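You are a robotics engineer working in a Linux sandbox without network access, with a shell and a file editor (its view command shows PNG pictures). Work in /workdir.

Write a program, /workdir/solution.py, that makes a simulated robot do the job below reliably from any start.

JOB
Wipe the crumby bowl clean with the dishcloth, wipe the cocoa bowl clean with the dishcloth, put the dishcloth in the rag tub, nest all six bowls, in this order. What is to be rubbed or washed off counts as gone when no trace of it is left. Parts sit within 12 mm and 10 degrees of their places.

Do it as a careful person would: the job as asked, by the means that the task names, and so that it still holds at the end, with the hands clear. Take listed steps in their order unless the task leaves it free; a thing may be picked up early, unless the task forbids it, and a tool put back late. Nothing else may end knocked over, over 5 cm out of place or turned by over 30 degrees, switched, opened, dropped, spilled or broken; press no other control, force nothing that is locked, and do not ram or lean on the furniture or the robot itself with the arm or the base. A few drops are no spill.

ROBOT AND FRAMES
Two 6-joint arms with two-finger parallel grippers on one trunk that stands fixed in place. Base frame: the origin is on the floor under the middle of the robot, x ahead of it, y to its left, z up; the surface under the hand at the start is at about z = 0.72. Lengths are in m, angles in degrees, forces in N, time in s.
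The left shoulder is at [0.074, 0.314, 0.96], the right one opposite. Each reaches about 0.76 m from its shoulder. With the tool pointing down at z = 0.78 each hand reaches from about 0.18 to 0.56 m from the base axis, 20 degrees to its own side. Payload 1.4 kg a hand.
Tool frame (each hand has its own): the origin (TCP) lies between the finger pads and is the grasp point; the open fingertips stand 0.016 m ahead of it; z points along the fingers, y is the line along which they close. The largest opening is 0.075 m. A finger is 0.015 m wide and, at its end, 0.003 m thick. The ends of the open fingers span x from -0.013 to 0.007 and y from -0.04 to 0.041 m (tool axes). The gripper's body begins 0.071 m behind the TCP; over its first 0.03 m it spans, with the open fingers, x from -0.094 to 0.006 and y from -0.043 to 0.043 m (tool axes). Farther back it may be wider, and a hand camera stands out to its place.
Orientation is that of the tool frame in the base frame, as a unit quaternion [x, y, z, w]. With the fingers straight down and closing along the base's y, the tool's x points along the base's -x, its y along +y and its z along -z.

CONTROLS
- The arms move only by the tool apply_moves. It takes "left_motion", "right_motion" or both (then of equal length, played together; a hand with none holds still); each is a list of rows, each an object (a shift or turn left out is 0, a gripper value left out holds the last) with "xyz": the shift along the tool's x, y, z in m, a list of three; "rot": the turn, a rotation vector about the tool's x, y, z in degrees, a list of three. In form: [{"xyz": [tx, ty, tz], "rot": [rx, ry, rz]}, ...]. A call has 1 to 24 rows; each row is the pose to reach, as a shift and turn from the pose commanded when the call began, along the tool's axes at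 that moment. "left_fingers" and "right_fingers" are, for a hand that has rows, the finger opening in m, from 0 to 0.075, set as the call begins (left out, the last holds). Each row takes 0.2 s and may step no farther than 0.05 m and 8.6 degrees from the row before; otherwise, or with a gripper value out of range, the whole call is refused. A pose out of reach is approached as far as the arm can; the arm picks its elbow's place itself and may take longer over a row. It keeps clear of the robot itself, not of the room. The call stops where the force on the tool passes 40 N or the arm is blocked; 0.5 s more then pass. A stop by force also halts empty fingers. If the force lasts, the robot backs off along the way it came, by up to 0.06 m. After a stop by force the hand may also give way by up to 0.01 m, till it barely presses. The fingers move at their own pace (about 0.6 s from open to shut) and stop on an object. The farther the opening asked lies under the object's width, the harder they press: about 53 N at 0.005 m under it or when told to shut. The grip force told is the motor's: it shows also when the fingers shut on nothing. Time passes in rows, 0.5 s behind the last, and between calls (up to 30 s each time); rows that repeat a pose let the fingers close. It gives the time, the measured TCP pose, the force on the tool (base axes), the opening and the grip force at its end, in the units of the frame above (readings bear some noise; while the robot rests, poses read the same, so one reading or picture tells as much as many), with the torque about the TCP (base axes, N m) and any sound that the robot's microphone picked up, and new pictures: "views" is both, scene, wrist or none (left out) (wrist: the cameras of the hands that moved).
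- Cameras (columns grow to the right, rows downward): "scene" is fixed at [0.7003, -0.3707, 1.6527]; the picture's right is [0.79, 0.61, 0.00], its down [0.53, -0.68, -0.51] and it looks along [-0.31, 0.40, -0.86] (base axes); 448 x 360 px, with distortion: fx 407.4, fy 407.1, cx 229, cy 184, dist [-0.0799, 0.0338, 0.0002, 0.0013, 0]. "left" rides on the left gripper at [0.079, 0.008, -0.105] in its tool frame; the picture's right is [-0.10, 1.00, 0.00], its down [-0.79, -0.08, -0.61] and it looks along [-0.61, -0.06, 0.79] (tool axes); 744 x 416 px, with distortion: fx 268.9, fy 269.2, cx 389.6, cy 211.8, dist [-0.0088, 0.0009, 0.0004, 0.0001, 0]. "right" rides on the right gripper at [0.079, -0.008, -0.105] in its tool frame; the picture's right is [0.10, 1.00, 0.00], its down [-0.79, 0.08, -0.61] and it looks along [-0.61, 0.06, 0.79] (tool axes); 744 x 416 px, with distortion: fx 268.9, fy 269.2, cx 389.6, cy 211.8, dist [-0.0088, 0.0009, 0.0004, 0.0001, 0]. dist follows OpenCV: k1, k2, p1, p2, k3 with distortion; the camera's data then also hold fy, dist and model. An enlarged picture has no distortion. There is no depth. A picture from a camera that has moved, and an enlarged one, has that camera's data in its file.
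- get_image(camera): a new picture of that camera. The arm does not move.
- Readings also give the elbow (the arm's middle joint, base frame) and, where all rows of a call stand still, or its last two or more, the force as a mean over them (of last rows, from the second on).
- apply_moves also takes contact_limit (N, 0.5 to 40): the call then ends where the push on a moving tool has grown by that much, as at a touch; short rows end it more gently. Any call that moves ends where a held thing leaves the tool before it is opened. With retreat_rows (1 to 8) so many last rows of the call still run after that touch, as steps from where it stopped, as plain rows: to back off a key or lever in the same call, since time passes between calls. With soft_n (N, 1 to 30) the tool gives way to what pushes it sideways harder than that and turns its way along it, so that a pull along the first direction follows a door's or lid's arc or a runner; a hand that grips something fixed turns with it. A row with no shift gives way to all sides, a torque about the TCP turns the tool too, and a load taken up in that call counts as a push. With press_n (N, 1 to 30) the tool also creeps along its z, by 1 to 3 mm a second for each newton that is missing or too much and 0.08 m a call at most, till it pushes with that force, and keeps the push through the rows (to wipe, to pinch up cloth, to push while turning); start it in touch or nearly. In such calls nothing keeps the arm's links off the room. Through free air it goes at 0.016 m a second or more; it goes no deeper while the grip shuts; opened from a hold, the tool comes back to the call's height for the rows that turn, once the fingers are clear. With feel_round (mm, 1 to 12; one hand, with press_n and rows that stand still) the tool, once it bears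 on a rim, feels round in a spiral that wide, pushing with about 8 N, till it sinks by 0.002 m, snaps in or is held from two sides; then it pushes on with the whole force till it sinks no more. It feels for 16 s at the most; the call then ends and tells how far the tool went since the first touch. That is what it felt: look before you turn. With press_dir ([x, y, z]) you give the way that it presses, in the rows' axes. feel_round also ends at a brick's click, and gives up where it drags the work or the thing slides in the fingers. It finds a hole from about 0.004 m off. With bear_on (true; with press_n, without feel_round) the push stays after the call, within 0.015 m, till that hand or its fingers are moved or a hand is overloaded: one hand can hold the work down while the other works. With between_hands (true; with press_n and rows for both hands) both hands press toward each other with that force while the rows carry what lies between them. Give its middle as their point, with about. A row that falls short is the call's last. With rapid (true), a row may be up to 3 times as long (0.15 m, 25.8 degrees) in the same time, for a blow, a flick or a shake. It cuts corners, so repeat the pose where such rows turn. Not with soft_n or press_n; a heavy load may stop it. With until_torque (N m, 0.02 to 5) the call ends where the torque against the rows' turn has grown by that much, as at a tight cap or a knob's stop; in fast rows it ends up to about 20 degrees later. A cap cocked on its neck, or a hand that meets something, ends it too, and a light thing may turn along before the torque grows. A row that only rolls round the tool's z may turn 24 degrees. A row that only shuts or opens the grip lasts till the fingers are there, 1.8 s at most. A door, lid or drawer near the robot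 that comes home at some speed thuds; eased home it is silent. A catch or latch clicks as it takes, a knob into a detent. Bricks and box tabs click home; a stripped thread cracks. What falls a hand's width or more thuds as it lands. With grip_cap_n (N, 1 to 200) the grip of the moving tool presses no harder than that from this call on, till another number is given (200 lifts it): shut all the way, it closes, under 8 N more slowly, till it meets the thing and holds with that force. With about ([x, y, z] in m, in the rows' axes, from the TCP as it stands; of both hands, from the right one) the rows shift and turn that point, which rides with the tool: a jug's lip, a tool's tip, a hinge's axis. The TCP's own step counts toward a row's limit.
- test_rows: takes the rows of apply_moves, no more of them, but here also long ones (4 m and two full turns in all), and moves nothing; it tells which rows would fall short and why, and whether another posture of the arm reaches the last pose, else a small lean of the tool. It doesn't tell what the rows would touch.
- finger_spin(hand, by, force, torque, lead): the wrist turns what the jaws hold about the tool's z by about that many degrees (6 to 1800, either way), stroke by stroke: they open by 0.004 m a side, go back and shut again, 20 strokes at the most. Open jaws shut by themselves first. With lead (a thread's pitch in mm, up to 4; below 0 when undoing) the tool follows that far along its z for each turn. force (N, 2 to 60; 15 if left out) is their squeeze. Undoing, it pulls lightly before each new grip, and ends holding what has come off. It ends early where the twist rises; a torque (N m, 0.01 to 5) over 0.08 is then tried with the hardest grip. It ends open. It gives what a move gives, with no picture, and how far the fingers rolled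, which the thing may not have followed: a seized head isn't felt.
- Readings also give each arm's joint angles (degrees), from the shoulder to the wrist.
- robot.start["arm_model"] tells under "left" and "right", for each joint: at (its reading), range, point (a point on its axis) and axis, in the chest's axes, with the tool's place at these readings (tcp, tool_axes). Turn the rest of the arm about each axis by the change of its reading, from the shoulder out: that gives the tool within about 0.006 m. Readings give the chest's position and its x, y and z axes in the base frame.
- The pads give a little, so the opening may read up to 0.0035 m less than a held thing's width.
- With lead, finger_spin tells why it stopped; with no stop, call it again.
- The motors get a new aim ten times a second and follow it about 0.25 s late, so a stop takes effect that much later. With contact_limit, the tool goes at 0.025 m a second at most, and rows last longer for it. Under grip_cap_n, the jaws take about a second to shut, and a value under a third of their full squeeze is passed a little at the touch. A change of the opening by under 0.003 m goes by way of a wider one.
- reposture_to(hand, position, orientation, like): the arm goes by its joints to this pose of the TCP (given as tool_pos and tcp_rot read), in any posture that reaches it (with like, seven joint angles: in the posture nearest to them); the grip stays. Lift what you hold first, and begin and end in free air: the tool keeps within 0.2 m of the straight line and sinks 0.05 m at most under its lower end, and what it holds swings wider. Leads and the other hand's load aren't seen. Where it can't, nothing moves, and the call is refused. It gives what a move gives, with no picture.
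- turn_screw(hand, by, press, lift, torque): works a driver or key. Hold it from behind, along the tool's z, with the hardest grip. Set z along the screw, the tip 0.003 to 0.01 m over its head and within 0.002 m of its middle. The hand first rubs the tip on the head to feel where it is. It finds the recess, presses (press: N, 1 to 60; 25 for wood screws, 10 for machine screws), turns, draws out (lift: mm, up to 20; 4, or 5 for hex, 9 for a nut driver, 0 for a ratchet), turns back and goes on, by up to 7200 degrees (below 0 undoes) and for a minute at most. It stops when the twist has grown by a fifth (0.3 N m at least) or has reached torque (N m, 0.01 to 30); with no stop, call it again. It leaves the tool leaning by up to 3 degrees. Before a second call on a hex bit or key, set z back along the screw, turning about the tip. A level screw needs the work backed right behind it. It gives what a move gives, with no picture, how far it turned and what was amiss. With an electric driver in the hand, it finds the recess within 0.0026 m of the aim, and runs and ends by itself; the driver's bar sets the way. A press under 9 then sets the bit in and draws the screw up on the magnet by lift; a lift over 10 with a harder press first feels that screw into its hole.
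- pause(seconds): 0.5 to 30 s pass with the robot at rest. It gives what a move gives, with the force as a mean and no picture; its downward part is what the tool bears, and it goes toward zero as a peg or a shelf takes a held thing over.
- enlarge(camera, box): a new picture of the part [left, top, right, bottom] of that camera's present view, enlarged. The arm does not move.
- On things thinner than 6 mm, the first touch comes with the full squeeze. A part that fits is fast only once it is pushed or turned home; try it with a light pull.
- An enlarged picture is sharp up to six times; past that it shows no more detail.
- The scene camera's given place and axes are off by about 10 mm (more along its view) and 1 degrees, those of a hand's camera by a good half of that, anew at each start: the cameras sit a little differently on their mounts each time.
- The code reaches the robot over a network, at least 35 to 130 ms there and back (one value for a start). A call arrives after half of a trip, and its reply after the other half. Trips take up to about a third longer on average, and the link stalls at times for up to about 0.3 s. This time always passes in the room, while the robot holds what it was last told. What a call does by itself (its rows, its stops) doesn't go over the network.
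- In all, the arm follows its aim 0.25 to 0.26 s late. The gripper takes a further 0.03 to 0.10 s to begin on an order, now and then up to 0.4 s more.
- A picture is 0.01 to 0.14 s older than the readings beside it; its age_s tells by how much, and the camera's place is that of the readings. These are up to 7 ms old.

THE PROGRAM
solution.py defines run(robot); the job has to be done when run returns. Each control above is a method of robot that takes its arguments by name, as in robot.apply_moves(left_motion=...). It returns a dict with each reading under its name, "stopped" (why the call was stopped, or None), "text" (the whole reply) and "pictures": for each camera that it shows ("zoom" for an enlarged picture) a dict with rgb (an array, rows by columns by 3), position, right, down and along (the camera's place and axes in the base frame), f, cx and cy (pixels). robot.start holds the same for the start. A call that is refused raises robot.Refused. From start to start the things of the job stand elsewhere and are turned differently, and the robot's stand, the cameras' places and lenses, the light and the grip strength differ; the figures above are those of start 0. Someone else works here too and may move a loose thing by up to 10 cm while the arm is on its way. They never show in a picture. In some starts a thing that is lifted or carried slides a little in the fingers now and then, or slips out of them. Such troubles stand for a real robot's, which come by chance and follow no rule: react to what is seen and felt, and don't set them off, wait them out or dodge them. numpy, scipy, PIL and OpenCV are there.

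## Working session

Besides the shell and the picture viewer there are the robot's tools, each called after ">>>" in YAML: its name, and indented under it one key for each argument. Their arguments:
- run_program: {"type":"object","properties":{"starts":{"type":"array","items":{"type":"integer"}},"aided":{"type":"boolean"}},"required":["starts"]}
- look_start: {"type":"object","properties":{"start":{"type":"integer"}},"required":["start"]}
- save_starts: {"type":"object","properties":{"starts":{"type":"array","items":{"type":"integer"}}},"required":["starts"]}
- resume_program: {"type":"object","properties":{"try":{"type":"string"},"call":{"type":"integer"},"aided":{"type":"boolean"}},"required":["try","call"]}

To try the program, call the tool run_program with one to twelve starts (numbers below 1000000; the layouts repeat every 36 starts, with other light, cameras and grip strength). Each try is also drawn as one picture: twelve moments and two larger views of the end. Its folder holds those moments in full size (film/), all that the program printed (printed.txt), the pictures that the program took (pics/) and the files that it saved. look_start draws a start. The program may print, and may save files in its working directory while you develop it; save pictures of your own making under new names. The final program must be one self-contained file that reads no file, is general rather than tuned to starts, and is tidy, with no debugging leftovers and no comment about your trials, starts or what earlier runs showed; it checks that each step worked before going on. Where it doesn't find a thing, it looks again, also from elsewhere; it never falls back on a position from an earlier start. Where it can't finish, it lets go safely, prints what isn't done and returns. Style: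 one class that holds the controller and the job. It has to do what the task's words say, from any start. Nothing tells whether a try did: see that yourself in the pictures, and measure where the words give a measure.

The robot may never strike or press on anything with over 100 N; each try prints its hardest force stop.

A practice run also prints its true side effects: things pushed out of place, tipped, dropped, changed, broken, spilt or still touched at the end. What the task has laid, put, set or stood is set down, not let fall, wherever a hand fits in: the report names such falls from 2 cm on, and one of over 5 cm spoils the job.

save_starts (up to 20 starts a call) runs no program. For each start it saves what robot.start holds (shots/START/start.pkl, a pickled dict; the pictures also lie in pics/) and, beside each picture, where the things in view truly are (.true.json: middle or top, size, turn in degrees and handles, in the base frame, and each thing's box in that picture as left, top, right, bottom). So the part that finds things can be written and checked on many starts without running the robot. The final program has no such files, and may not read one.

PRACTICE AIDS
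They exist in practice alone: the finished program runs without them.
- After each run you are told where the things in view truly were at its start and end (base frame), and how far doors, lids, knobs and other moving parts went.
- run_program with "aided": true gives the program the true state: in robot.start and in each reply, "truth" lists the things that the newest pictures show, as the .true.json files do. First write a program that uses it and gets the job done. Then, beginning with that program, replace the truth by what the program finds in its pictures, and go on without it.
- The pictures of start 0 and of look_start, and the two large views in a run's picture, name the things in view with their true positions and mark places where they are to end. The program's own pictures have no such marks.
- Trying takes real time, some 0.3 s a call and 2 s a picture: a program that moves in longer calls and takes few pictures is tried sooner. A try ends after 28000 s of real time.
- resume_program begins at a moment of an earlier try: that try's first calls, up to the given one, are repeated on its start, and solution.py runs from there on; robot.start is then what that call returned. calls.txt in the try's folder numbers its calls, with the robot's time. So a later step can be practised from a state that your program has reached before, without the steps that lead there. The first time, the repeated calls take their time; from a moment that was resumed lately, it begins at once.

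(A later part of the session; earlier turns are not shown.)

```bash
cd /workdir && sed -n 1,560p src/3_job.py
```

```text
# ---------------------------------------------------------------- controller and job

class BowlJob:
    """Drives the two arms, keeps a map of the things on the table and does the steps in order."""

    STEPS = ("wipe the crumby bowl", "wipe the cocoa bowl", "put the dishcloth in the rag tub", "nest the bowls")
    LOOKOUTS = (  # x, y to the hand's own side, z, yaw towards that side, lean
        (0.25, 0.27, 0.98, 0, -8), (0.44, 0.25, 0.98, 0, 8), (0.58, 0.24, 1.0, 85, 28), (0.32, 0.28, 0.98, 80, 2),
        (0.26, 0.08, 0.97, 0, 0), (0.42, 0.06, 0.96, 0, 14), (0.56, 0.12, 1.0, 70, 28), (0.30, 0.30, 0.93, 0, -12))

    def __init__(self, robot):
        self.robot = robot
        self.reading = robot.start
        self.lead = {hand: np.zeros(6) for hand in SHOULDER}  # joint commands less joint readings
        self.lag = {hand: JOINT_LAG.copy() for hand in SHOULDER}  # the lead that makes each joint slide
        self.error = {hand: np.zeros(3) for hand in SHOULDER}  # rise and tilt of the table as the hand reads it
        self.mount = {}  # each hand camera's place in its tool frame
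        self.holding = dict.fromkeys(SHOULDER)
        self.load = None  # the bowl last gripped and how it sits in the fingers
        self.place = {}
        self.table = None  # lower and upper corner of the stretch that the things were found on
        self.side_limits = [-0.40, 0.40]
        self.nest = {CRUMBY: np.zeros(3)}  # nested bowls, each with its rim's offset from the outermost
        self.failed_grips = []
        self.wiper = None
        self.done = dict.fromkeys(self.STEPS, False)

    def run(self):
        try:
            self.survey(VESSELS + (CLOTH,))
            self.wiper = min(SHOULDER, key=lambda hand: sum(apart(SHOULDER[hand], self.known(name))
                                                            for name in (CLOTH, TUB, CRUMBY, COCOA)))
            for name in (CRUMBY, COCOA):
                self.bring_within_reach(name)
            actions = lambda: self.wipe(CRUMBY), lambda: self.wipe(COCOA), self.stow_cloth, self.nest_bowls
            for step, action in zip(self.STEPS, actions):
                self.done[step] = action()
        except (RuntimeError, self.robot.Refused) as trouble:
            print(f"Stopped: {trouble}.")
        self.clear_hands()
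        left = [step for step, done in self.done.items() if not done]
        print("Not done, or not seen to be done: " + "; ".join(left) + "." if left else "All steps are done.")

    def clear_hands(self):
        """Sets down whatever is still held and parks both arms."""
        for hand in sorted(SHOULDER, key=lambda hand: self.holding[hand] is None):
            try:
                if self.holding[hand]:
                    self.put_aside(hand)
                self.park(hand)
            except (RuntimeError, self.robot.Refused) as trouble:
                print(f"The {hand} hand is not parked: {trouble}.")

    # ------------------------------------------------------------ moving

    def pose(self, hand):
        return (np.array(self.reading[f"{hand}_tool_pos"]),
                Rotation.from_quat(self.reading[f"{hand}_tcp_rot"]).as_matrix())

    def opening(self, hand):
        return self.reading[f"{hand}_gripper_width"]

    def send(self, hand, origin, poses, **options):
        """One call with these poses as rows from origin; true if it ran to its end."""
        rows = [{"xyz": (origin[1].T @ (position - origin[0])).tolist(),
                 "rot": np.degrees(turn_vector(origin[1].T @ rotation)).tolist()} for position, rotation in poses]
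        self.reading = self.robot.apply_moves(**{f"{hand}_motion": rows}, **options)
        name = self.holding[hand]
        if name:
            self.place[name] = level(self.pose(hand)[0] if name == CLOTH else self.held_centre(hand))
            self.holding[hand] = name if self.opening(hand) > 0.0006 else None
        return not self.reading["stopped"] and not any("out of reach" in key for key in self.reading)

    def move(self, hand, path, fingers=None, touching=False):
        """Follows a path, leading each joint by its friction; true if it got to the end.

        If the path may end in a touch, what the command then lies beyond the hand is kept in mind.
        A bowl is moved in short calls, and no farther once it slides in the fingers.
        """
        angles, lag = posture(hand, self.pose(hand)).angles, self.lag[hand]
        command = pose_of(hand, angles + self.lead[hand])
        rows, senses = [command], []
        for pose in path:
            previous, angles = angles, posture(hand, pose).angles
            sense = np.clip((angles - previous) / 0.002, -1, 1)
            aim = np.clip(angles + lag * sense, JOINT_LOW + 0.02, JOINT_HIGH - 0.02)
            added = line(rows[-1], pose_of(hand, aim), 0.049, 0.147)
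            rows += added
            senses += [sense] * len(added)
        rows = rows[1:]
        options = {} if fingers is None else {f"{hand}_fingers": fingers}
        loaded, width = self.holding[hand] in BOWLS, self.opening(hand)
        size = int(np.ceil(len(rows) / np.ceil(len(rows) / (8 if loaded else 20))))
        for first in range(0, len(rows), size):
            part, sense = rows[first:first + size], senses[first:first + size][-1]
            before = posture(hand, self.pose(hand)).angles
            if not self.send(hand, command, part, **options):
                self.lead[hand] = np.zeros(6)
                return False
            angles, command = posture(hand, self.pose(hand)).angles, part[-1]
            lead = posture(hand, command).angles - angles
            if not touching:
                sliding = (np.abs(sense) == 1) & (np.abs(angles - before) > 0.006)
                reversing = sliding & (self.lead[hand] * sense < -0.9 * lag) & (not loaded)
                lag += 0.15 * reversing * np.clip(lead * sense - lag, -JOINT_LAG, JOINT_LAG)
                lead = np.where(sliding, lag * sense, np.clip(lead, -lag, lag))
            self.lead[hand] = lead
            if loaded and self.opening(hand) < width - 0.0006:
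                return False
        return True

    def go(self, hand, pose, step=0.04, **options):
        return self.move(hand, line(self.pose(hand), pose, step), **options)

    def settle(self, hand, pose, within=0.003):
        """Makes up for what friction left of a move."""
        for _ in range(2):
            if np.linalg.norm(self.pose(hand)[0] - pose[0]) > within:
                self.go(hand, pose, 0.02)

    def grip(self, hand, opening):
        pose = self.pose(hand)
        self.send(hand, pose, [pose] * 2, **{f"{hand}_fingers": opening})

    def press(self, hand, force, path, **options):
        """Follows a level path while pushing straight down."""
        origin = self.pose(hand)
        arrived = self.send(hand, origin, path, press_n=force, press_dir=(-origin[1][2]).tolist(), **options)
        pose = self.pose(hand)
        self.lead[hand] = posture(hand, shifted(pose, -0.011 * UP)).angles - posture(hand, pose).angles
        return arrived

    def clearance(self, hand, pose, opening, ignore=(), inside=()):
        """Least gap between the hand and what is known round it; inside names the vessels the fingers enter."""
        points, radii = hand_balls(hand, pose, opening)
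        x, y, z = points.T
        gaps = [z - TABLE + 0.01, y - self.side_limits[0], self.side_limits[1] - y,
                np.maximum(x - PLATFORM_FRONT, np.maximum(z - PLATFORM_TOP, PLATFORM_BOTTOM - z))]
        for name, place in self.place.items():
            if name in ignore or name == CLOTH or name in self.holding.values():
                continue
            out, above = np.hypot(x - place[0], y - place[1]) - RADIUS[name], z - TABLE - HEIGHT[name]
            if name in inside:
                flare = FLARE.get(name, 0.15)
                within = above * np.sin(flare) - out * np.cos(flare)
                gaps.append(np.where(above > 0, np.hypot(out, above), np.where(radii, np.abs(within), within)) - BEAD)
            else:
                gaps.append(np.maximum(out, above))
        others, sizes = hand_balls(OTHER[hand], self.parked(OTHER[hand]), 0.03)
        gaps.append((np.linalg.norm(points[:, None] - others[-12:], axis=2) - sizes[-12:]).min(1) - 0.03)
        return float((np.min(gaps, axis=0) - radii).min())

    def strain(self, hand, poses, opening, care=2, **around):
        """How awkward the worst of these poses is: about 1 is tight, 10 and more cannot be done."""
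        free = min(freedom(hand, pose) for pose in poses)
        if free < 1.5:
            return 11.5 - free
        gap = min(self.clearance(hand, pose, opening, **around) for pose in poses)
        if gap < 0.002:
            return 10.0 + (0.002 - gap) * 200
        return 2 * max(0.0, 1 - free / 18) ** 2 + care * max(0.0, 1 - gap / 0.03) ** 2

    def travel(self, hand, goal, fingers=None):
        """Takes the hand, empty or with the cloth, to a pose by a way that is clear."""
        if not np.allclose(self.pose(OTHER[hand])[0], self.parked(OTHER[hand])[0], atol=0.03):
            self.park(OTHER[hand])
        for _ in range(3):
            if self.move(hand, self.route(hand, goal, fingers), fingers):
                return
            if "held thing" not in str(self.reading["stopped"]):
                self.go(hand, backed(self.pose(hand), 0.02))
        raise RuntimeError(f"the {hand} hand cannot get where it has to go")

    def route(self, hand, goal, fingers):
        start = self.pose(hand)
        opening = max(self.opening(hand), fingers or 0.0)
        lowest = 0.87 if self.holding[hand] == CLOTH else 0.845
        middle = SHOULDER[hand] + [0.29, -0.2 * SHOULDER[hand][1], -0.02], pointing_down(0, 0.1)
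        routes = []
        for rank, (height, via) in enumerate([(lowest, []), (0.89, []), (0.93, []), (lowest, [middle]),
                                              (0.92, [middle])]):
            ends = [shifted(pose, UP * max(0.0, height - pose[0][2])) for pose in (start, goal)]
            stations = [start] + [ends[0]] * int(height - start[0][2] > 0.008) + via
            stations += [ends[1]] * int(height - goal[0][2] > 0.008) + [goal]
            path = [pose for a, b in zip(stations, stations[1:]) for pose in sweep(hand, a, b)]
            cost = self.strain(hand, path[1:-1] or path, opening) + 0.15 * rank
            routes.append((cost, rank, path))
            if cost < 2.2:
                break
        return min(routes)[2]

    @staticmethod
    def parked(hand):
        return SHOULDER[hand] + [0.16, 0.0, 0.02], pointing_down()

    def park(self, hand):
        goal = self.parked(hand)
        for _ in range(3):
            if np.allclose(self.pose(hand)[0], goal[0], atol=0.02) or self.move(hand, self.route(hand, goal, None)):
                return
        raise RuntimeError(f"the {hand} hand cannot get out of the way")

    # ------------------------------------------------------------ looking

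    def snapshot(self, hand):
        return self.robot.get_image(camera=hand)["pictures"][hand], self.pose(hand), self.opening(hand)

    def calibrate(self, hand, shots):
        """Finds the camera's true place on the hand from where the open fingertips show."""
        picture, pose, opening = shots[-1]
        view = make_view(picture)
        tips = np.array([[0.005, side * (opening / 2 + 0.0015), FINGERTIP] for side in (-1, 1)])
        greys = np.array([shot[0]["rgb"].mean(axis=2) for shot in shots], np.float32)
        stated, mounts = pose[1].T @ (view.eye - pose[0]), []
        for grey in (greys.mean(axis=0), greys.max(axis=0), *greys):
            pixels = [find_tip(grey, near) for near in project(view, pose[0] + tips @ pose[1].T)]
            if all(pixel is not None for pixel in pixels):
                planes = [np.eye(3) - np.outer(ray, ray) for ray in rays(view, pixels) @ pose[1]]
                mount = np.linalg.solve(sum(planes), sum(plane @ tip for plane, tip in zip(planes, tips)))
                if np.linalg.norm(planes[0] @ (tips[0] - mount)) < 0.0015 and np.abs(mount - stated).max() < 0.025:
                    mounts.append(mount)
        self.mount[hand] = np.median(mounts, axis=0) if mounts else stated

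    def view_of(self, hand, shot):
        picture, pose, opening = shot
        view = make_view(picture)
        view.eye, view.pivot, view.error = pose[0] + pose[1] @ self.mount[hand], pose[0], self.error[hand]
        hide_gripper(view, pose, opening)
        if self.holding[hand] == CLOTH:
            view.clear[cv2.dilate(cloth_mask(view), np.ones((7, 7))) > 0] = 0
        return view

    def look(self, hand):
        return self.view_of(hand, self.snapshot(hand))

    def survey(self, wanted):
        """Looks over the table from one lookout after another till the wanted things are well seen."""
        sightings = []
        for first in range(0, len(self.LOOKOUTS), 2):
            for hand in sorted(SHOULDER, key=lambda hand: abs(self.pose(hand)[0][1])):
                if self.holding[hand] in BOWLS or self.holding[OTHER[hand]] in BOWLS:
                    continue
                shots, side = [], np.sign(SHOULDER[hand][1])
                for x, y, z, yaw, lean in self.LOOKOUTS[first:first + 2]:
                    self.travel(hand, (np.array([x, side * y, z]), pointing_down(*np.radians([side * yaw, lean]))))
                    shots.append(self.snapshot(hand))
                if hand not in self.mount:
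                    self.calibrate(hand, [(self.robot.start["pictures"][hand],)] + shots)
                for shot in shots:
                    sightings += self.things_in(self.view_of(hand, shot))
            found = self.tally(sightings)
            if all(name in found and found[name][0] > 0.5 for name in wanted):
                break
        for name, (_, place) in found.items():
            self.note(name, place)
        if self.table is None and self.place:
            feet = [place + way * 0.5 * RADIUS[name] for name, place in self.place.items() for way in ring(4)]
            self.table = np.min(feet, axis=0), np.max(feet, axis=0)
        return all(name in found for name in wanted)

    def things_in(self, view):
        """Sightings as (worth, name, place); what is seen from straight above is worth most."""
        things = []
        for name, fit in find_vessels(view, [name for name in VESSELS if not self.nested(name)]).items():
            self.learn_error(view, name, fit)
            things.append((fit.score * min(1.0, 0.3 + fit.seen), name, fit.centre))
        cloth = None if CLOTH in self.holding.values() else find_cloth(view)
        if cloth:
            things.append((min(1.0, cloth.area / 0.006) * (0.3 + 0.6 * cloth.whole), CLOTH, cloth.centre))
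        return [(worth - 0.2 * apart(place, view.eye) / (view.eye[2] - TABLE), name, place)
                for worth, name, place in things]

    @staticmethod
    def tally(sightings):
        """Each thing's best place with the worth of all sightings there; two vessels never share a place."""
< truncated lines 276-280 >
... if name not in found and all(apart(place, there) > 0.6 * (RADIUS[name] + RADIUS[other])
                                         for other, (_, there) in found.items() if CLOTH not in (name, other)):
                found[name] = total, place
        return found

    @staticmethod
    def learn_error(view, name, fit):
        """A rim is level and of known height, so a good fit tells how far the hand's readings are off."""
        if fit.score > 0.6 and fit.seen > 0.5:
            rise = fit.centre[2] - rim_height(name) - TUB_LIP * (name == TUB)
            view.error += 0.4 * (np.r_[rise, fit.tilt] - view.error)

    def note(self, name, place):
        self.place[name] = level(place)
        self.side_limits = [min(self.side_limits[0], place[1] - RADIUS[name] - 0.06),
                            max(self.side_limits[1], min(place[1] + RADIUS[name] + 0.04, self.side_limits[1] + 0.3))]

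    def known(self, name):
        if name not in self.place:
            self.search(name)
        return self.place[name]

    def search(self, name):
        if not self.survey([name]):
            raise RuntimeError(f"the {name} is not to be found")

    def nested(self, name):
        return name != CRUMBY and name in self.nest

    def sight(self, view, name, spans=(0.03, 0.13), seen=0.35):
        """The named vessel, standing level at or near its known place, or None."""
        best, least = None, 0.47
        for span in spans:
            for fit in find_rims(view, lone_rim(name), self.place[name] + UP * rim_height(name), span):
                moved = apart(fit.centre, self.place[name])
                worth = fit.score + 0.1 * (moved < 0.012)
                on_another = any(apart(fit.centre, self.place[other]) < 0.75 * max(RADIUS[other], RADIUS[name])
                                 for other in VESSELS if other != name and other in self.place
                                 and not self.nested(other))
                if (worth > least and fit.seen > seen and not on_another
                        and (moved < 0.04 or mismatch(view, name, fit) < 0.3)):
                    best, least = fit, worth
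            if least > 0.65:
                break
        if best:
            self.note(name, best.centre)
            self.learn_error(view, name, best)
        return best

    def sight_neighbours(self, view, name):
        for other in VESSELS:
            if other != name and other in self.place and apart(self.place[other], self.place[name]) < 0.32:
                self.nested(other) or self.sight(view, other, spans=(0.03,), seen=0.6)

    @staticmethod
    def rims_of(nest):
        return np.array([[*offset, RADIUS[name]] for name, offset in nest.items()])

    def sight_nest(self, view, nest):
        """All rims of a nest as one thing, at or near its known place, or None."""
        for span in (0.03, 0.13):
            fit = find_rims(view, self.rims_of(nest), self.place[CRUMBY] + UP * rim_height(CRUMBY), span)[0]
            if fit.score > 0.45 and fit.seen > 0.25:
                for name in self.nest:
                    self.note(name, fit.centre)
                self.learn_error(view, CRUMBY, fit)
                return fit
        return None

    def outlook(self, hand, point, radius, distance=0.28, aside=0.0, afresh=False):
        """The handiest pose, with its cost, from which the hand's camera sees a circle from above.

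        The circle shows over the fingers or, with aside, next to them. Afresh, the hand turns to a new side.
        """
        now, options = self.pose(hand), []
        outward = unit(level(point - SHOULDER[hand]))
        for yaw in np.radians(np.arange(-120, 121, 20)):
            for lean in np.radians((-24, -12, 0, 12, 24, 36)):
                rotation = pointing_down(np.arctan2(outward[1], outward[0]) + yaw, lean, outward)
                sight_line = rotation @ unit(np.array([-(radius + 0.03) / distance, aside, 1.0]))
                pose = point - distance * sight_line - rotation @ self.mount[hand], rotation
                turning = np.linalg.norm(turn_vector(now[1].T @ rotation))
                cost = (self.strain(hand, [pose], self.opening(hand)) + 6 * (1 + sight_line[2]) + 0.4 * turning
                        + 4 * afresh * max(0.0, 1 - turning) + 100 * max(0, 0.85 - pose[0][2]))
                options.append((cost, len(options), pose))
        return min(options)[::2]

    def look_at(self, hand, name, margin=0.0, fingers=None, **manner):
        """A view from above of a thing's known place, past the cloth if the hand holds it."""
        point = self.place[name] + UP * rim_height(name)
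        outlooks = [self.outlook(hand, point, RADIUS[name] + margin, aside=aside, **manner)
                    for aside in ((-0.7, 0.7) if self.holding[hand] else (0.0,))]
        self.travel(hand, min(outlooks, key=lambda outlook: outlook[0])[1], fingers)
        return self.look(hand)

    def relocate(self, hand, name):
        """Looks again, from above and then from everywhere, for a vessel that is not where it was."""
        if not self.sight(self.look_at(hand, name, 0.03, distance=0.32), name):
            self.search(name)

    def nearest_hand(self, name):
        return min(SHOULDER, key=lambda hand: apart(self.place[name], SHOULDER[hand]))

    # ------------------------------------------------------------ the cloth

    def hover_over(self, hand, name, plan):
        """Goes to the pose that plan gives for the vessel's place till that place is sure; false without a pose."""
        confirmed = False
        for _ in range(5):
            expected, pose = self.known(name), plan()
            if pose is None:
                return False
            self.travel(hand, pose)
            seen = self.sight(self.look(hand), name) or confirmed
            if not seen:
                self.relocate(hand, name)
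            confirmed = apart(self.place[name], expected) < 0.03
            if seen and confirmed:
                return True
        raise RuntimeError(f"the {name} cannot be seen from above")

    def pinch_spot(self, cloth):
        """The spot deepest in the cloth where it lies on the table or on a floor, and the vessel it is in."""
        options = []
        for step in np.ndindex(21, 21):
            spot = cloth.centre + 0.007 * level(np.array(step) - 10)
            depth = cv2.pointPolygonTest(cloth.edge, tuple((1000 * spot[:2]).tolist()), True) / 1000
            cost, within = apart(spot, cloth.centre) - 3 * min(depth, 0.025), None
            for name in set(VESSELS) & set(self.place):
                gap = apart(spot, self.place[name]) - RADIUS[name]
                within = name if gap < 0 else within
                cost += 2 * max(0.0, min(0.035 - gap, gap + RADIUS[name] * (1 - FLOOR_SHARE) + 0.02))
            options.append((cost, len(options), spot, within))
        return min(options)[2:]

    def pinch_rotation(self, hand, place, yaw, within):
        """The cost and rotation of the best way to stand on the cloth, closing along one of its sides."""
        outward, options = unit(level(place - SHOULDER[hand])), []
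        for quarter in range(4):
            for skew in np.radians((0, -15, 15, -30, 30)):
                for lean in np.radians((0, 8, 16, 24, 34)):
                    rotation = pointing_down(yaw + skew + quarter * np.pi / 2, lean, outward)
                    poses = [(place + UP * (TABLE + lift), rotation) for lift in (0.02, 0.09, 0.14)]
                    cost = (self.strain(hand, poses, 0.06 if within is None else 0.04, inside=[within])
                            + 2 * abs(skew) + lean * (3 + 6 * abs(rotation[:, 1] @ outward))
                            + 0.2 * abs(posture(hand, poses[0]).angles[5]))
                    options.append((cost, len(options), rotation))
        return min(options)[::2]

    def sight_cloth(self, view):
        self.sight_neighbours(view, CLOTH)
        cloth = find_cloth(view)
        if cloth:
            cloth.moved = apart(cloth.centre, self.place[CLOTH])
            self.note(CLOTH, cloth.centre)
        return cloth

    def pick_cloth(self, hand):
        """Pinches the cloth up by its middle, if it can be through all its layers."""
        pinches = 0
        for _ in range(10):
            self.known(CLOTH)
            cloth = self.sight_cloth(self.look_at(hand, CLOTH, fingers=0.06))
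            if cloth is None:
                self.search(CLOTH)
            if cloth is None or (cloth.moved > 0.04 and cloth.whole < 0.97):
                continue
            spot, within = self.pinch_spot(cloth)
            cost, rotation = self.pinch_rotation(hand, spot, cloth.yaw, within)
            if cost > 15:
                raise RuntimeError("the dishcloth is out of reach")
            self.travel(hand, (spot + UP * (TABLE + 0.12), rotation), 0.06 if within is None else 0.04)
            cloth = self.sight_cloth(self.look(hand))
            if cloth is None or cloth.moved > 0.03:
                continue
            if cloth.whole > 0.9:
                spot = (spot + self.pinch_spot(cloth)[0]) / 2
            rotation = turn([*self.error[hand][1:], 0.0]).T @ rotation
            self.go(hand, (spot + UP * (TABLE + self.error[hand][0] + 0.032), rotation), 0.02)
            self.press(hand, 7 + min(pinches, 3) * 2, [self.pose(hand)] * 12)
            self.press(hand, 5 + min(pinches, 3) * 2, [self.pose(hand)] * 2, **{f"{hand}_fingers": 0.0})
            pinches += 1
            if self.opening(hand) > (0.003 if pinches < 3 else 0.001):
                self.holding[hand] = CLOTH
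            else:
                self.grip(hand, 0.03)
            self.go(hand, (spot + UP * (TABLE + 0.15), rotation))
            if self.holding[hand]:
                return
        raise RuntimeError("the dishcloth cannot be picked up")

    def wipe_pose(self, hand, name, stance, offset, lift):
        """Fingertips at offset from the bowl's middle; a leaning hand swings more than it shifts."""
        yaw, lean = stance
        outward = unit(level(self.place[name] - SHOULDER[hand]))
        rotation = pointing_down(yaw, lean + min(9.0 * lean, 3.0) * (offset @ outward), outward)
        return self.place[name] + offset + UP * (TABLE + 0.005 + lift) - FINGERTIP * rotation[:, 2], rotation

    def wipe_stance(self, hand, name):
        """Yaw and lean with which the hand gets all over the bowl's floor, or None."""
        outward = unit(level(self.place[name] - SHOULDER[hand]))
        offsets = [turn(UP * angle) @ outward * self.stroke_radius(name) for angle in np.arange(4) * np.pi / 2]
        now, options = self.pose(hand)[1], []
        for yaw in np.arctan2(outward[1], outward[0]) + np.radians(np.arange(-105, 106, 15)):
            for lean in np.radians((0, 7, 14, 20)):
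                poses = [self.wipe_pose(hand, name, (yaw, lean), offset, 0.0) for offset in offsets]
                poses.append(self.wipe_pose(hand, name, (yaw, lean), np.zeros(3), 0.11))
                cost = self.strain(hand, poses, 0.005, inside=[name])
                if cost < 10:
                    cost += 4 * lean + 0.3 * np.linalg.norm(turn_vector(now.T @ poses[-1][1]))
                    options.append((cost, (yaw, lean)))
        return min(options)[1] if options else None

    @staticmethod
    def stroke_radius(name):
        return RADIUS[name] * FLOOR_SHARE - 0.021

    def wipe(self, name):
        """Rubs the bowl's floor in circles till a close look shows no trace; true if it then shows none."""
        hand, stances, traces, rounds, rubbed = self.wiper, [], [], 0, True

        def hover():
            stances.append(self.wipe_stance(hand, name))
            return stances[-1] and self.wipe_pose(hand, name, stances[-1], np.zeros(3), 0.11)

        for _ in range(10):
            if not self.holding[hand]:
                self.pick_cloth(hand)
            if not self.hover_over(hand, name, hover):
                self.put_aside(hand)
                self.bring_within_reach(name)
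                continue
            rubbed = self.holding[hand] and self.rub(hand, name, stances[-1], traces, wary=rubbed)
            if rubbed:
                traces, all_seen = self.traces_in(name, rounds)
                rounds += 1
                if (all_seen and not len(traces)) or rounds == 4:
                    return all_seen and not len(traces)
        raise RuntimeError(f"the {name} cannot be wiped")

    def rub(self, hand, name, stance, traces, wary):
        """One round of wiping from the hover, drawn towards the traces; false if it was not done.

        It is left undone if a last look shows the bowl elsewhere or, when wary, does not show it.
        """
        middle, expected = np.zeros(3), self.place[name]
        self.go(hand, self.wipe_pose(hand, name, stance, middle, 0.065))
        seen = self.sight(self.look(hand), name, seen=0.25)
        done = (seen or not wary) and apart(self.place[name], expected) < 0.02 and self.holding[hand]
        if done:
            self.go(hand, self.wipe_pose(hand, name, stance, middle, 0.008 + self.error[hand][0]), 0.02)
            done = self.press(hand, 5, [self.pose(hand)] * 4)
        bias = np.clip(0.25 * np.mean(traces, axis=0), -0.008, 0.008) if len(traces) else middle
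        for sense in (1, -1):
            if done and self.holding[hand]:
                lift = self.pose(hand)[0][2] - self.wipe_pose(hand, name, stance, middle, 0.0)[0][2]
                offsets = [min(1.0, row / 4, (24 - row) / 5)
                           * (bias + self.stroke_radius(name) * heading(sense * row * 0.7)) for row in range(1, 25)]
                done = self.press(hand, 5, [self.wipe_pose(hand, name, stance, offset, lift) for offset in offsets])
        hover = self.wipe_pose(hand, name, stance, middle, 0.11)
        self.go(hand, hover)
        self.settle(hand, hover, 0.012)
        return bool(done and self.holding[hand])

    def traces_in(self, name, rounds):
        """Where close looks find specks on the bowl's floor, and whether they saw all of it."""
        looks = [(self.wiper, -0.8), (self.wiper, 0.8), (OTHER[self.wiper], 0.0)]
        reach, unseen = RADIUS[name] * (FLOOR_SHARE + 0.15), True
        while looks:
            plans = [self.outlook(hand, self.place[name] + UP * TABLE, 0.7 * RADIUS[name], 0.28 + 0.01 * rounds, aside)
                     for hand, aside in looks]
            index = int(np.argmin([cost + (1 - rounds) * (aside == 0) for (cost, _), (_, aside) in zip(plans, looks)]))
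            (cost, pose), hand = plans[index], looks.pop(index)[0]
            if cost >= 10:
                continue
            self.travel(hand, pose)
            view = self.look(hand)
            fit = self.sight(view, name)
            if fit is None:
                continue
            pixels = project(view, tilted(fit.centre - UP * HEIGHT[name] + reach * ring(16), fit.tilt, view.pivot))
```

```bash
cd /workdir && sed -n 560,1093p src/3_job.py
```

```text
            pixels = project(view, tilted(fit.centre - UP * HEIGHT[name] + reach * ring(16), fit.tilt, view.pivot))
            size = view.rgb.shape[1::-1]
            box = np.r_[pixels.min(0).clip(0, size), pixels.max(0).clip(0, size)].astype(int)
            if min(box[2:] - box[:2]) < 30:
                continue
            picture = self.robot.enlarge(camera=hand, box=box.tolist())["pictures"]["zoom"]
            traces, hidden = find_traces(self.view_of(hand, (picture, self.pose(hand), self.opening(hand))), name, fit)
            unseen = unseen & hidden
            if len(traces) or unseen.mean() < 0.02:
                return traces, True
        return [], False

    def tub_poses(self, hand):
        """Poses over and in the tub, the latter as deep as the hand fits."""
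        place, now = self.place[TUB], self.pose(hand)[1]
        outward, options = unit(level(place - SHOULDER[hand])), []
        for yaw in np.arctan2(outward[1], outward[0]) + np.radians(np.arange(-105, 106, 15)):
            for lean in np.radians((0, 10, 18, 26, 32, 38, 44)):
                rotation = pointing_down(yaw, lean, outward)
                for lift in (0.02, 0.032, 0.044, 0.056):
                    low = place + UP * (TABLE + lift) - FINGERTIP * rotation[:, 2] - outward * 0.006 * lean, rotation
                    high = shifted(low, UP * (0.135 - lift) - outward * 0.009 * lean)
                    cost = self.strain(hand, [low, high], 0.028, inside=[TUB])
                    sight_line = unit(place + UP * rim_height(TUB) - high[0] - rotation @ self.mount[hand])
                    cost += (2 * lean + 50 * lift + 0.3 * np.linalg.norm(turn_vector(now.T @ rotation))
                             + 6 * max(0.0, sight_line[2] + 0.7))
                    options.append((cost, len(options), high, low))
        cost, _, high, low = min(options)
        if cost > 17:
            raise RuntimeError("the rag tub is out of reach")
        return high, low

    def hoist_pose(self, hand, rotation):
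        """A pose high over the tub, from which even the unfolded cloth hangs clear of the rim."""
        outward, options = unit(level(self.place[TUB] - SHOULDER[hand])), []
        for lift in (0.3, 0.26, 0.22, 0.18, 0.14):
            for extra in np.radians((0, 10, 20, 30, 40)):
                leaning = turn(np.cross(outward, UP) * extra) @ rotation
                pose = self.place[TUB] + UP * (TABLE + lift) - FINGERTIP * leaning[:, 2], leaning
                options.append((self.strain(hand, [pose], 0.005) + 2 * extra - 25 * lift, len(options), pose))
        return min(options)[2]

    def stow_cloth(self):
        """Lowers the cloth onto the tub's floor; true once all of it is seen to be inside."""
        hand = self.wiper
        for _ in range(5):
            if not self.holding[hand]:
                if apart(self.place[CLOTH], self.place[TUB]) < RADIUS[TUB] and self.cloth_in_tub(hand):
                    return True
                self.pick_cloth(hand)
            self.hover_over(hand, TUB, lambda: self.tub_poses(hand)[0])
            expected, (high, low) = self.place[TUB], self.tub_poses(hand)
            if self.holding[hand]:
                top = self.hoist_pose(hand, high[1])
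                self.move(hand, line(self.pose(hand), top) + [top] * 2 + line(top, high, 0.025))
                self.sight(self.look(hand), TUB)
            if self.holding[hand] and apart(self.place[TUB], expected) < 0.02:
                self.go(hand, shifted(low, self.place[TUB] - expected + UP * self.error[hand][0]), 0.02,
                        touching=True)
                self.let_go(hand, 0.028)
                self.go(hand, high, 0.03)
                if self.cloth_in_tub(hand):
                    return True
        if self.holding[hand]:
            raise RuntimeError("the dishcloth cannot be put in the rag tub")
        return False

    def let_go(self, hand, opening):
        self.grip(hand, opening)
        self.holding[hand] = None

    def cloth_in_tub(self, hand):
        """True if the cloth shows inside the tub's rim and nowhere round it."""
        for afresh in (False, True):
            view = self.look_at(hand, TUB, 0.02, 0.075, distance=0.25, afresh=afresh)
            fit = self.sight(view, TUB)
            if fit:
                mouth = np.zeros_like(view.clear)
                cv2.fillConvexPoly(mouth, project(view, fit.rim).astype(np.int32), 1)
                around = cv2.dilate(mouth, np.ones((61, 61))) - cv2.dilate(mouth, np.ones((7, 7)))
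                red = cloth_mask(view)
                if (red * mouth).sum() > 0.04 * mouth.sum() and (red * around).sum() < 0.01 * mouth.sum():
                    return True
        return False

    # ------------------------------------------------------------ the bowls

    def on_table(self, name, spot):
        low, high = self.table
        margin = 0.4 * RADIUS[name] * np.array([1.0, 1.0, 0.0])
        return spot[0] > PLATFORM_FRONT + 0.06 and (low + margin <= spot).all() and (spot <= high - margin).all()

    def free_spots(self, name, gap=0.018, movable=()):
        """Spots among the things where this one could stand, each with the movable things in its way."""
        low, high = self.table
        spots = []
        for x in np.arange(low[0], high[0], 0.01):
            for y in np.arange(low[1], high[1], 0.01):
                spot = np.array([x, y, 0.0])
                blockers = [other for other, place in self.place.items()
                            if other != name and apart(spot, place) < RADIUS[name] + RADIUS[other] + gap]
                if all(other in movable for other in blockers) and self.on_table(name, spot):
                    spots.append((spot, blockers))
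        return spots

    def elbow_room(self, name, spot):
        return min(apart(spot, place) - RADIUS[name] - RADIUS[other]
                   for other, place in self.place.items() if other != name)

    def bring_within_reach(self, name):
        """If the wiping hand cannot get at the bowl, moves it closer, and first what stands in the way."""
        for _ in range(8):
            if apart(self.known(name), SHOULDER[self.wiper]) > 0.56:
                self.look_round(name)
            if apart(self.place[name], SHOULDER[self.wiper]) < 0.605 and self.wipe_stance(self.wiper, name):
                return
            move = self.next_move(name, 0.018) or self.next_move(name, 0.008)
            if move is None:
                break
            self.transfer(*move)
        raise RuntimeError(f"the {name} cannot be brought within reach of the cloth")

    def next_move(self, name, gap):
        """The bowl to move, and where to, for the named one to get near the wiping hand; None if there is no room."""
        here, movable = self.place[name], [other for other in BOWLS[2:] if other in self.place]
        spots = [(spot, blockers) for spot, blockers in self.free_spots(name, gap, movable)
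                 if 0.28 < apart(spot, SHOULDER[self.wiper]) < 0.585 and spot[0] > 0.27 and apart(spot, here) > 0.02]
        rooms = {other: [aside for aside, _ in self.free_spots(other, gap)
                         if min(apart(aside, shoulder) for shoulder in SHOULDER.values()) < 0.6] for other in movable}
        for spot, blockers in sorted(spots, key=lambda option: apart(option[0], here) + 0.15 * len(option[1])):
            if not blockers:
                return name, spot
            left = [[aside for aside in rooms[other] if apart(aside, spot) > RADIUS[name] + RADIUS[other] + 2 * gap]
                    for other in blockers]
            if all(left):
                other = blockers[0]
                return other, min(left[0], key=lambda aside: apart(aside, self.place[other])
                                  - 6 * min(0.035, self.elbow_room(other, aside)))
        return None

    def look_round(self, name):
        """Takes the places of a bowl and its neighbours from one picture."""
        for _ in range(3):
            view = self.look_at(self.nearest_hand(name), name, 0.03, distance=0.33)
            if self.sight(view, name):
                return self.sight_neighbours(view, name)
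            self.search(name)

    def plan_grip(self, name, centre, goal):
        """The hand, azimuth, side and lean for a grip on the rim that also suits the goal."""
        azimuths, options = np.radians(np.arange(0, 360, 15)), []
        at_goal = self.nest if apart(goal, self.place[CRUMBY]) < 0.03 else ()
        for hand in SHOULDER:
            if max(apart(SHOULDER[hand], centre), apart(SHOULDER[hand], goal)) > 0.82:
                continue
            for side in (1, -1):
                ends = []
                for azimuth in azimuths:
                    pose = rim_grip(name, goal + UP * rim_height(name), azimuth, side, FLARE[name])
                    ends.append((self.strain(hand, [pose, shifted(pose, 0.095 * UP)], 0.014, ignore=(name, *at_goal)),
                                 posture(hand, pose).angles[5]))
                for extra in np.radians((0, 7, 14, 20)):
                    for azimuth in azimuths:
                        pose = rim_grip(name, centre, azimuth, side, FLARE[name] + extra)
                        cost = self.strain(hand, [pose, shifted(pose, 0.085 * UP), self.grip_hover(pose)],
                                           self.grip_opening(name), care=5, ignore=(name,)) + 9 * extra
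                        roll = posture(hand, pose).angles[5]
                        cost += min(end + 0.25 * abs(roll - end_roll) for end, end_roll in ends)
                        dislike = sum(1.5 for failed in self.failed_grips
                                      if failed[:2] == (name, hand) and np.cos(failed[2] - azimuth) > 0.8)
                        if cost < 12:
                            options.append((cost + dislike + 0.5 * apart(SHOULDER[hand], centre),
                                            hand, azimuth, side, FLARE[name] + extra))
        if not options:
            raise RuntimeError(f"the {name} is out of reach")
        return min(options)[1:]

    @staticmethod
    def grip_opening(name):
        return 0.032 if name == TINY else 0.038

    @staticmethod
    def grip_hover(pose):
        return shifted(backed(pose, 0.055), 0.05 * UP)

    def pick_bowl(self, name, goal):
        """Takes the bowl by its rim and lifts it clear; gives the hand, or None if it has to be tried again."""
        centre = self.known(name) + UP * rim_height(name)
        hand, azimuth, side, lean = self.plan_grip(name, centre, goal)
        grip = rim_grip(name, centre, azimuth, side, lean)
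        self.travel(hand, self.grip_hover(grip), self.grip_opening(name))
        for stage, leeway in ((0.04, 0.04), (0.0, 0.014)):
            fit = self.sight(self.look(hand), name)
            if fit is None or apart(fit.centre, centre) > leeway:
                self.go(hand, self.grip_hover(grip))
                if fit is None:
                    self.failed_grips.append((name, hand, azimuth))
                    self.relocate(hand, name)
                return None
            centre = fit.centre
            position, rotation = rim_grip(name, centre, azimuth, side, lean)
            grip = position, turn([*fit.tilt, 0.0]).T @ rotation
            self.go(hand, backed(grip, stage), 0.025 if stage else 0.012)
        if self.pose(hand)[0][2] > grip[0][2] + 0.009:
            self.failed_grips.append((name, hand, azimuth))
            self.go(hand, self.grip_hover(grip), 0.025)
            self.look_round(name)
            return None
        self.settle(hand, grip)
        self.grip(hand, 0.0)
        grasp = np.array([PAD_MIDDLE, 0.0, FINGERTIP + 2 * BEAD - BITE[name], -side * FLARE[name], 0.0])
        self.holding[hand] = name
        self.load = SimpleNamespace(name=name, grasp=grasp, width=self.opening(hand), droop=0.0)
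        away = sum(unit(level(centre - place)) * np.clip(RADIUS[name] + RADIUS[other] + 0.01 - apart(centre, place),
                                                         0.0, 0.015)
                   for other, place in self.place.items() if other not in (name, CLOTH) and not self.nested(other))
        clear = shifted(self.pose(hand), away + 0.004 * UP)
        self.move(hand, line(self.pose(hand), clear, 0.01) + line(clear, shifted(clear, 0.021 * UP), 0.01))
        if self.holding[hand]:
            self.sight_held(hand, self.look(hand))
        if self.secure(hand):
            return hand
        self.failed_grips.append((name, hand, azimuth))
        self.put_aside(hand)
        return None

    @property
    def in_hand(self):
        """Rim centre and upward axis of the held bowl in the tool frame."""
        centre, axes = held_bowl(self.load.name, self.load.grasp)
        return centre, axes[:, 2]

    def held_centre(self, hand):
        position, rotation = self.pose(hand)
        return position + rotation @ self.in_hand[0]

    def sight_held(self, hand, view):
        """Measures how the bowl sits in the fingers, and hides it in the view.

        A narrower opening tells that it has slid, and is then looked for farther off.
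        """
        load, (position, rotation) = self.load, self.pose(hand)
        slid = self.opening(hand) < load.width - 0.0005
        fit = find_held(view, (position, rotation), load.name, np.r_[PAD_MIDDLE, 0.0, load.grasp[2:]], 1 + 2 * slid)
        if fit.score > 0.45 and abs(abs(fit.state[3]) - FLARE[load.name]) < 0.3 and fit.state[2] < 0.009:
            load.grasp, load.width = fit.state, self.opening(hand)
        centre, axes = held_bowl(load.name, load.grasp)
        body = [ring(24) * RADIUS[load.name] * share - UP * HEIGHT[load.name] * depth
                for share, depth in ((1.0, 0.0), (0.82, 0.55), (FLOOR_SHARE + 0.04, 1.0))]
        hide(view, position + (centre + np.vstack(body) @ axes.T) @ rotation.T, margin=3)

    def secure(self, hand):
        """True if the bowl is still firmly held; one that may have swung down is reckoned to hang by its rim."""
        load = self.load
        if self.holding[hand] and self.opening(hand) < load.width - 0.0005:
            self.sight_held(hand, self.look(hand))
        if self.opening(hand) < max(0.0032, load.width - 0.0012):
            load.droop, load.grasp[2] = 1.8 * RADIUS[load.name] - HEIGHT[load.name], 0.008
        return bool(self.holding[hand]) and not load.droop

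    def holding_pose(self, rotation, centre):
        """The pose nearest this rotation that holds the bowl level with its rim's centre here."""
        rotation = turn(righting(rotation @ self.in_hand[1])) @ rotation
        return centre - rotation @ self.in_hand[0], rotation

    def carrying_height(self, hand, start, end):
        """The rim's height at which the held bowl safely clears what stands along this way."""
        name, way = self.load.name, [start + (end - start) * t for t in np.linspace(0, 1, 12)]
        beneath = [HEIGHT[other] for other, place in self.place.items() if other != name
< truncated lines 270-273 >
...g):
        """Carries the held bowl, no higher than needed, to above the goal; false if it did not get there."""
        name, here = self.load.name, self.held_centre(hand)
        height = UP * self.carrying_height(hand, here, goal)
        lifted = level(here) + height
        lifted[0] = max(lifted[0], min(PLATFORM_FRONT + RADIUS[name] + 0.02, lifted[0] + 0.025))
        start = shifted(self.pose(hand), lifted - here)
        upright, options = righting(start[1] @ self.in_hand[1]), []
        for yaw in np.radians(np.arange(-195, 196, 15)):
            count = int(max(apart(here, goal) / 0.03, abs(yaw) / 0.11, np.linalg.norm(upright) / 0.06)) + 2
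            shares = np.arange(1, count + 1) / count
            rotations = [turn(UP * yaw * t) @ turn(upright * t) @ start[1] for t in shares]
            path = [(lifted + (goal + height - lifted) * t - rotation @ self.in_hand[0], rotation)
                    for t, rotation in zip(shares, rotations)]
            seat = self.holding_pose(rotations[-1], goal + UP * rim_height(name))
            cost = (1.5 * self.strain(hand, [seat, path[-1], backed(seat, 0.05)], 0.014, ignore=among)
                    + 0.5 * self.strain(hand, path[::2], 0.006, ignore=among) + 0.2 * abs(yaw))
            options.append((cost, yaw, path))
        return self.move(hand, line(self.pose(hand), start, 0.02) + min(options)[2])

    def transfer(self, name, spot=None):
        """Moves a bowl to a spot on the table or, without one, into the nest; true if it was set down there."""
        hand = self.pick_bowl(name, self.place[CRUMBY] if spot is None else spot)
        if hand is None:
            return False
        for _ in range(6):
            arrived = self.carry(hand, *((self.place[CRUMBY], self.nest) if spot is None else (spot, ())))
            if arrived and self.secure(hand):
                if spot is not None:
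                    self.stand(hand, spot)
                if spot is not None or self.seat(hand):
                    return True
            if not self.secure(hand):
                break
        self.put_aside(hand)
        return False

    def find_nest_beside(self, hand):
        """With a bowl held over the nest, steps aside till it no longer hides the nest; a fit or None."""
        name, start, here = self.load.name, self.pose(hand), self.held_centre(hand)
        inward, tries = unit(level(here - start[0])), []
        for shift in (0.0, 0.025, 0.05, 0.075, 0.1):
            for rise in (0.0, 0.04, 0.08):
                lift = max(rise, self.carrying_height(hand, here, here + inward * shift) - here[2])
                pose = shifted(start, inward * shift + UP * lift)
                hidden = max(0.0, RADIUS[name] - shift - rise * np.tan(FLARE[name]))
                tries.append((self.strain(hand, [pose], 0.006) + 40 * hidden + 12 * rise + 4 * shift, len(tries), pose))
        poses = [min(tries)[2]] + [shifted(start, 0.05 * UP + 0.1 * turn(UP * angle) @ inward)
                                   for angle in (np.pi / 2, np.pi, -np.pi / 2)]
        for pose in poses:
            if self.strain(hand, [pose], 0.006) < 10:
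                high = shifted(self.pose(hand), UP * min(0.02, max(0.0, pose[0][2] - self.pose(hand)[0][2])))
                self.move(hand, line(self.pose(hand), high) + line(high, pose, 0.03))
                if not self.secure(hand):
                    break
                view = self.look(hand)
                self.sight_held(hand, view)
                fit = self.sight_nest(view, self.nest)
                if fit:
                    return fit
        return None

    def seat_pose(self, hand, nest):
        """The pose that sets the held bowl in the innermost one, tipped and shifted to leave the finger room."""
        name = self.load.name
        error = turn([*nest.tilt, 0.0])
        _, rotation = self.holding_pose(error @ self.pose(hand)[1], nest.centre)
        inward, tip = unit(level(rotation @ self.in_hand[0])), 0.05
        rotation = turn(np.cross(UP, inward) * tip) @ rotation
        centre = nest.centre + self.nest_seat(name) + INSET[name] * inward + UP * tip * FLOOR_SHARE * RADIUS[name]
        return centre - rotation @ self.in_hand[0], error.T @ rotation

    def nest_seat(self, name):
        """Where a bowl's rim belongs in the nest: halfway between the middles of the outermost and the next."""
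        rank = BOWLS.index(name)
        return 0.5 * level(self.nest[BOWLS[rank - 1]]) + UP * (HEIGHT[name] - HEIGHT[CRUMBY] + rank * SHEET)

    def seat(self, hand):
        """Lowers the held bowl into the nest, steering by the rims; false if the nest is not below it."""
        expected = self.place[CRUMBY]
        first = nest = self.find_nest_beside(hand)
        if nest is None or apart(nest.centre, expected) > 0.025:
            return False
        hover = HEIGHT[self.load.name] + 0.02
        for gap in (hover, 0.028, 0.012):
            seat = self.seat_pose(hand, nest)
            now, above = self.pose(hand), shifted(seat, UP * gap)
            over = shifted(above, UP * max(0.0, now[0][2] - above[0][2]) * (gap == hover))
            arrived = self.move(hand, line(now, over, 0.03 if gap == hover else 0.012) + line(over, above, 0.02))
            if not self.secure(hand):
                return False
            view = self.look(hand)
            self.sight_held(hand, view)
            guess = np.r_[nest.centre, nest.tilt]
            fit = fit_rims(view, self.rims_of(self.nest), guess, guess, np.array([4, 4, 2, 8, 8]) / 1000, 0.005)
            if not arrived or (fit.seen > 0.15 and fit.score < 0.5 * min(0.5, fit.seen / 0.6)):
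                self.go(hand, shifted(seat, UP * hover), 0.02)
                return False
            if fit.seen > 0.2 and apart(fit.centre, first.centre) < 0.009:
                nest = fit
        self.set_down(hand, self.seat_pose(hand, nest))
        return True

    def stand(self, hand, spot):
        """Sets the held bowl on the table; one that hangs by its rim is laid back as it comes down."""
        seat = self.holding_pose(self.pose(hand)[1], spot + UP * (rim_height(self.load.name) + self.error[hand][0]))
        if self.load.droop:
            self.go(hand, shifted(seat, UP * self.load.droop + 0.4 * level(spot - seat[0])), 0.02)
        self.set_down(hand, seat)

    def set_down(self, hand, seat):
        """Lowers the held bowl till it bears, opens just enough and draws out along its wall."""
        self.go(hand, shifted(seat, 0.005 * UP), 0.012)
        self.settle(hand, shifted(seat, 0.005 * UP), 0.008)
        for _ in range(6):
            before = self.pose(hand)[0][2]
            self.go(hand, (np.r_[seat[0][:2], before - 0.004], seat[1]), 0.003, touching=True)
            if not self.holding[hand] or (before - self.pose(hand)[0][2] < 0.002 and before < seat[0][2] + 0.008):
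                break
        rest = self.pose(hand)[0]
        self.let_go(hand, self.opening(hand) + 0.009)
        self.lead[hand] = np.clip(self.lead[hand], -self.lag[hand], self.lag[hand])
        loose = rest + 0.006 * UP, self.pose(hand)[1]
        self.go(hand, backed(loose, 0.003), 0.004)
        begun, clear = backed(loose, 0.011), backed(loose, BITE[self.load.name] + 0.004)
        way_out = line(begun, clear, 0.007) + line(clear, shifted(clear, 0.04 * UP), 0.02)
        if not self.move(hand, line(self.pose(hand), begun, 0.007) + way_out):
            self.go(hand, way_out[-1], 0.02)

    def put_aside(self, hand):
        """Sets what the hand holds on the nearest free spot of the table, and lifts the hand clear."""
        name = self.holding[hand]
        if name is None:
            self.go(hand, shifted(self.pose(hand), 0.05 * UP))
            return
        here = self.place[name]
        spots = [spot for spot, _ in self.free_spots(name) or self.free_spots(name, 0.0)
                 if 0.26 < apart(spot, SHOULDER[hand]) < 0.6]
        spot = min(spots, key=lambda spot: apart(spot, here) - 3 * min(0.04, self.elbow_room(name, spot)), default=here)
        if name != CLOTH and self.elbow_room(name, here) > 0 and self.on_table(TINY, here):
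            spot = here
        if name == CLOTH:
            rotation = self.pinch_rotation(hand, spot, 0.0, None)[1]
            self.travel(hand, (spot + UP * (TABLE + 0.15), rotation))
            self.go(hand, (spot + UP * (TABLE + 0.028), rotation), 0.03)
            self.let_go(hand, 0.05)
            self.go(hand, (spot + UP * (TABLE + 0.13), rotation))
            return
        for _ in range(3):
            if not self.holding[hand] or apart(spot, self.place[name]) < 0.005 or self.carry(hand, spot, ()):
                break
        self.stand(hand, spot) if self.holding[hand] else self.put_aside(hand)

    def read_nest(self, view, name):
        """Measures where each rim lies in the nest; true, and the bowl is counted in, if its own is among them."""
        nest = {**self.nest, name: self.nest_seat(name)}
        whole = self.sight_nest(view, nest)
        if whole is None:
            return False
        for span in (0.013, 0.005):
            fits = {other: find_rims(view, lone_rim(other), whole.centre + offset, span, (0.0015, 0.003),
                                     np.r_[0.0, whole.tilt], 2)[0] for other, offset in nest.items()}
            if fits[name].score < 0.5:
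                fits[name] = find_rims(view, lone_rim(name), whole.centre + nest[name], 0.025, (0.008, 0.1),
                                       np.r_[0.0, whole.tilt])[0]
            if min(fits[name].score, fits[CRUMBY].score + 0.15) < 0.5:
                return False
            for other, fit in fits.items():
                if fit.score > 0.5:
                    nest[other] = level(fit.rim.mean(axis=0) - fits[CRUMBY].rim.mean(axis=0)) + UP * nest[other][2]
            guess = np.r_[fits[CRUMBY].centre, whole.tilt]
            whole = fit_rims(view, self.rims_of(nest), guess, guess, np.array([10, 10, 6, 40, 40]) / 1000, 0.004)
        self.nest = nest
        for other in nest:
            self.note(other, whole.centre)
        return True

    def off_centre(self, name):
        """How far a nested bowl is from the middle of the outermost or of the next one."""
        return max(apart(self.nest[name], self.nest[other]) for other in (CRUMBY, BOWLS[BOWLS.index(name) - 1]))

    def nudge(self, name, seat):
        """Lowers the shut fingers into the innermost bowl and opens them till one has pushed it to this seat."""
        expected, flare, options = self.place[name], FLARE[name], []
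        way, opening = unit(level(seat - self.nest[name])), min(0.075, 2 * apart(seat, self.nest[name]) + 0.014)
        wall = seat + way * (RADIUS[name] - 3.5 * BEAD) - 0.012 * (UP + np.tan(flare) * way)
        for hand, side, lean in product(SHOULDER, (1, -1), np.radians((0, 8, 16, 24, 32))):
            outward = unit(level(expected - SHOULDER[hand]))
            rotation = pointing_down(np.arctan2(way[1], way[0]) - side * np.pi / 2, lean, outward)
            tip = np.array([-0.003, side * (opening / 2 + 0.003), FINGERTIP])
            pose = expected + UP * rim_height(CRUMBY) + wall - rotation @ tip, rotation
            cost = self.strain(hand, [pose, shifted(pose, 0.075 * UP)], 0.0, inside=self.nest) + 4 * lean
            options.append((cost + 2 * apart(self.pose(hand)[0], expected), len(options), hand, tip, pose))
        cost, _, hand, tip, pose = min(options)
        if cost > 12:
            return
        self.travel(hand, shifted(pose, 0.075 * UP), 0.0)
        nest = self.sight_nest(self.look(hand), self.nest)
        if nest is None or apart(nest.centre, expected) > 0.035:
            return
        error, normal = turn([*nest.tilt, 0.0]), np.cos(flare) * way - np.sin(flare) * UP
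        pose = nest.centre + wall - pose[1] @ tip, error.T @ pose[1]
        above = shifted(pose, 0.035 * UP)
        if self.move(hand, line(self.pose(hand), above) + line(above, pose, 0.012)):
            self.settle(hand, pose, 0.005)
            position, rotation = self.pose(hand)
            gap = (nest.centre + wall - position - error @ rotation @ tip) @ normal
            opening += 2 * gap / abs(error @ rotation[:, 1] @ normal)
            self.grip(hand, float(np.clip(opening, 0.004, min(0.075, 1.4 * RADIUS[name]))))
            self.grip(hand, 0.0)
        self.go(hand, shifted(self.pose(hand), 0.08 * UP), 0.025)

    def make_room(self):
        """Slides the outermost bowl, while it is empty, away from one that could hardly be gripped beside it."""
        for name in BOWLS[2:] * 2:
            here, centre = self.place[CRUMBY], self.known(name) + UP * rim_height(name)
            if apart(here, centre) > RADIUS[CRUMBY] + RADIUS[name] + 0.06:
                continue
            hand, *grip = self.plan_grip(name, centre, here)
            others = [other for other in self.place if other != CRUMBY]
            if self.clearance(hand, rim_grip(name, centre, *grip), self.grip_opening(name), ignore=others) < 0.018:
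                shift = max((0.03 * turn(UP * angle) @ unit(level(here - centre)) for angle in (0.0, -0.6, 0.6)),
                            key=lambda shift: self.elbow_room(CRUMBY, here + shift))
                if self.elbow_room(CRUMBY, here + shift) > 0.02 and self.on_table(CRUMBY, here + shift):
                    self.nudge(CRUMBY, shift)
                    self.look_round(CRUMBY)

    def sits_in_nest(self, name):
        """Looks into the nest, and nudges the bowl till it sits in the middle; false if it is not in there."""
        misses = nudges = 0
        while misses < 3:
            hand = min(SHOULDER, key=lambda hand: apart(self.pose(hand)[0], self.place[CRUMBY]))
            view = self.look_at(hand, CRUMBY, 0.0, 0.075, distance=0.27 + 0.02 * misses, afresh=misses > 0)
            if not self.read_nest(view, name):
                misses += 1
                if misses == 2 and not self.sight_nest(view, self.nest):
                    self.search(CRUMBY)
            elif self.off_centre(name) < 0.0065 + 0.0007 * nudges or nudges == 4:
                self.sight_neighbours(view, CRUMBY)
                return True
            else:
                self.nudge(name, self.nest_seat(name))
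                nudges += 1
        if name not in self.nest:
            self.search(name)
        return name in self.nest

    def nest_bowls(self):
        """Puts each bowl into the next larger one; true if all are then seen to sit in the middle."""
        self.make_room()
        for name in BOWLS[1:]:
            for _ in range(8):
                seated = self.transfer(name)
                if (seated or apart(self.place[name], self.place[CRUMBY]) < RADIUS[CRUMBY]) and self.sits_in_nest(name):
                    break
            else:
                raise RuntimeError(f"the {name} does not sit in the nest")
        return max(self.off_centre(name) for name in BOWLS[1:]) < 0.012


def run(robot):
    BowlJob(robot).run()
```

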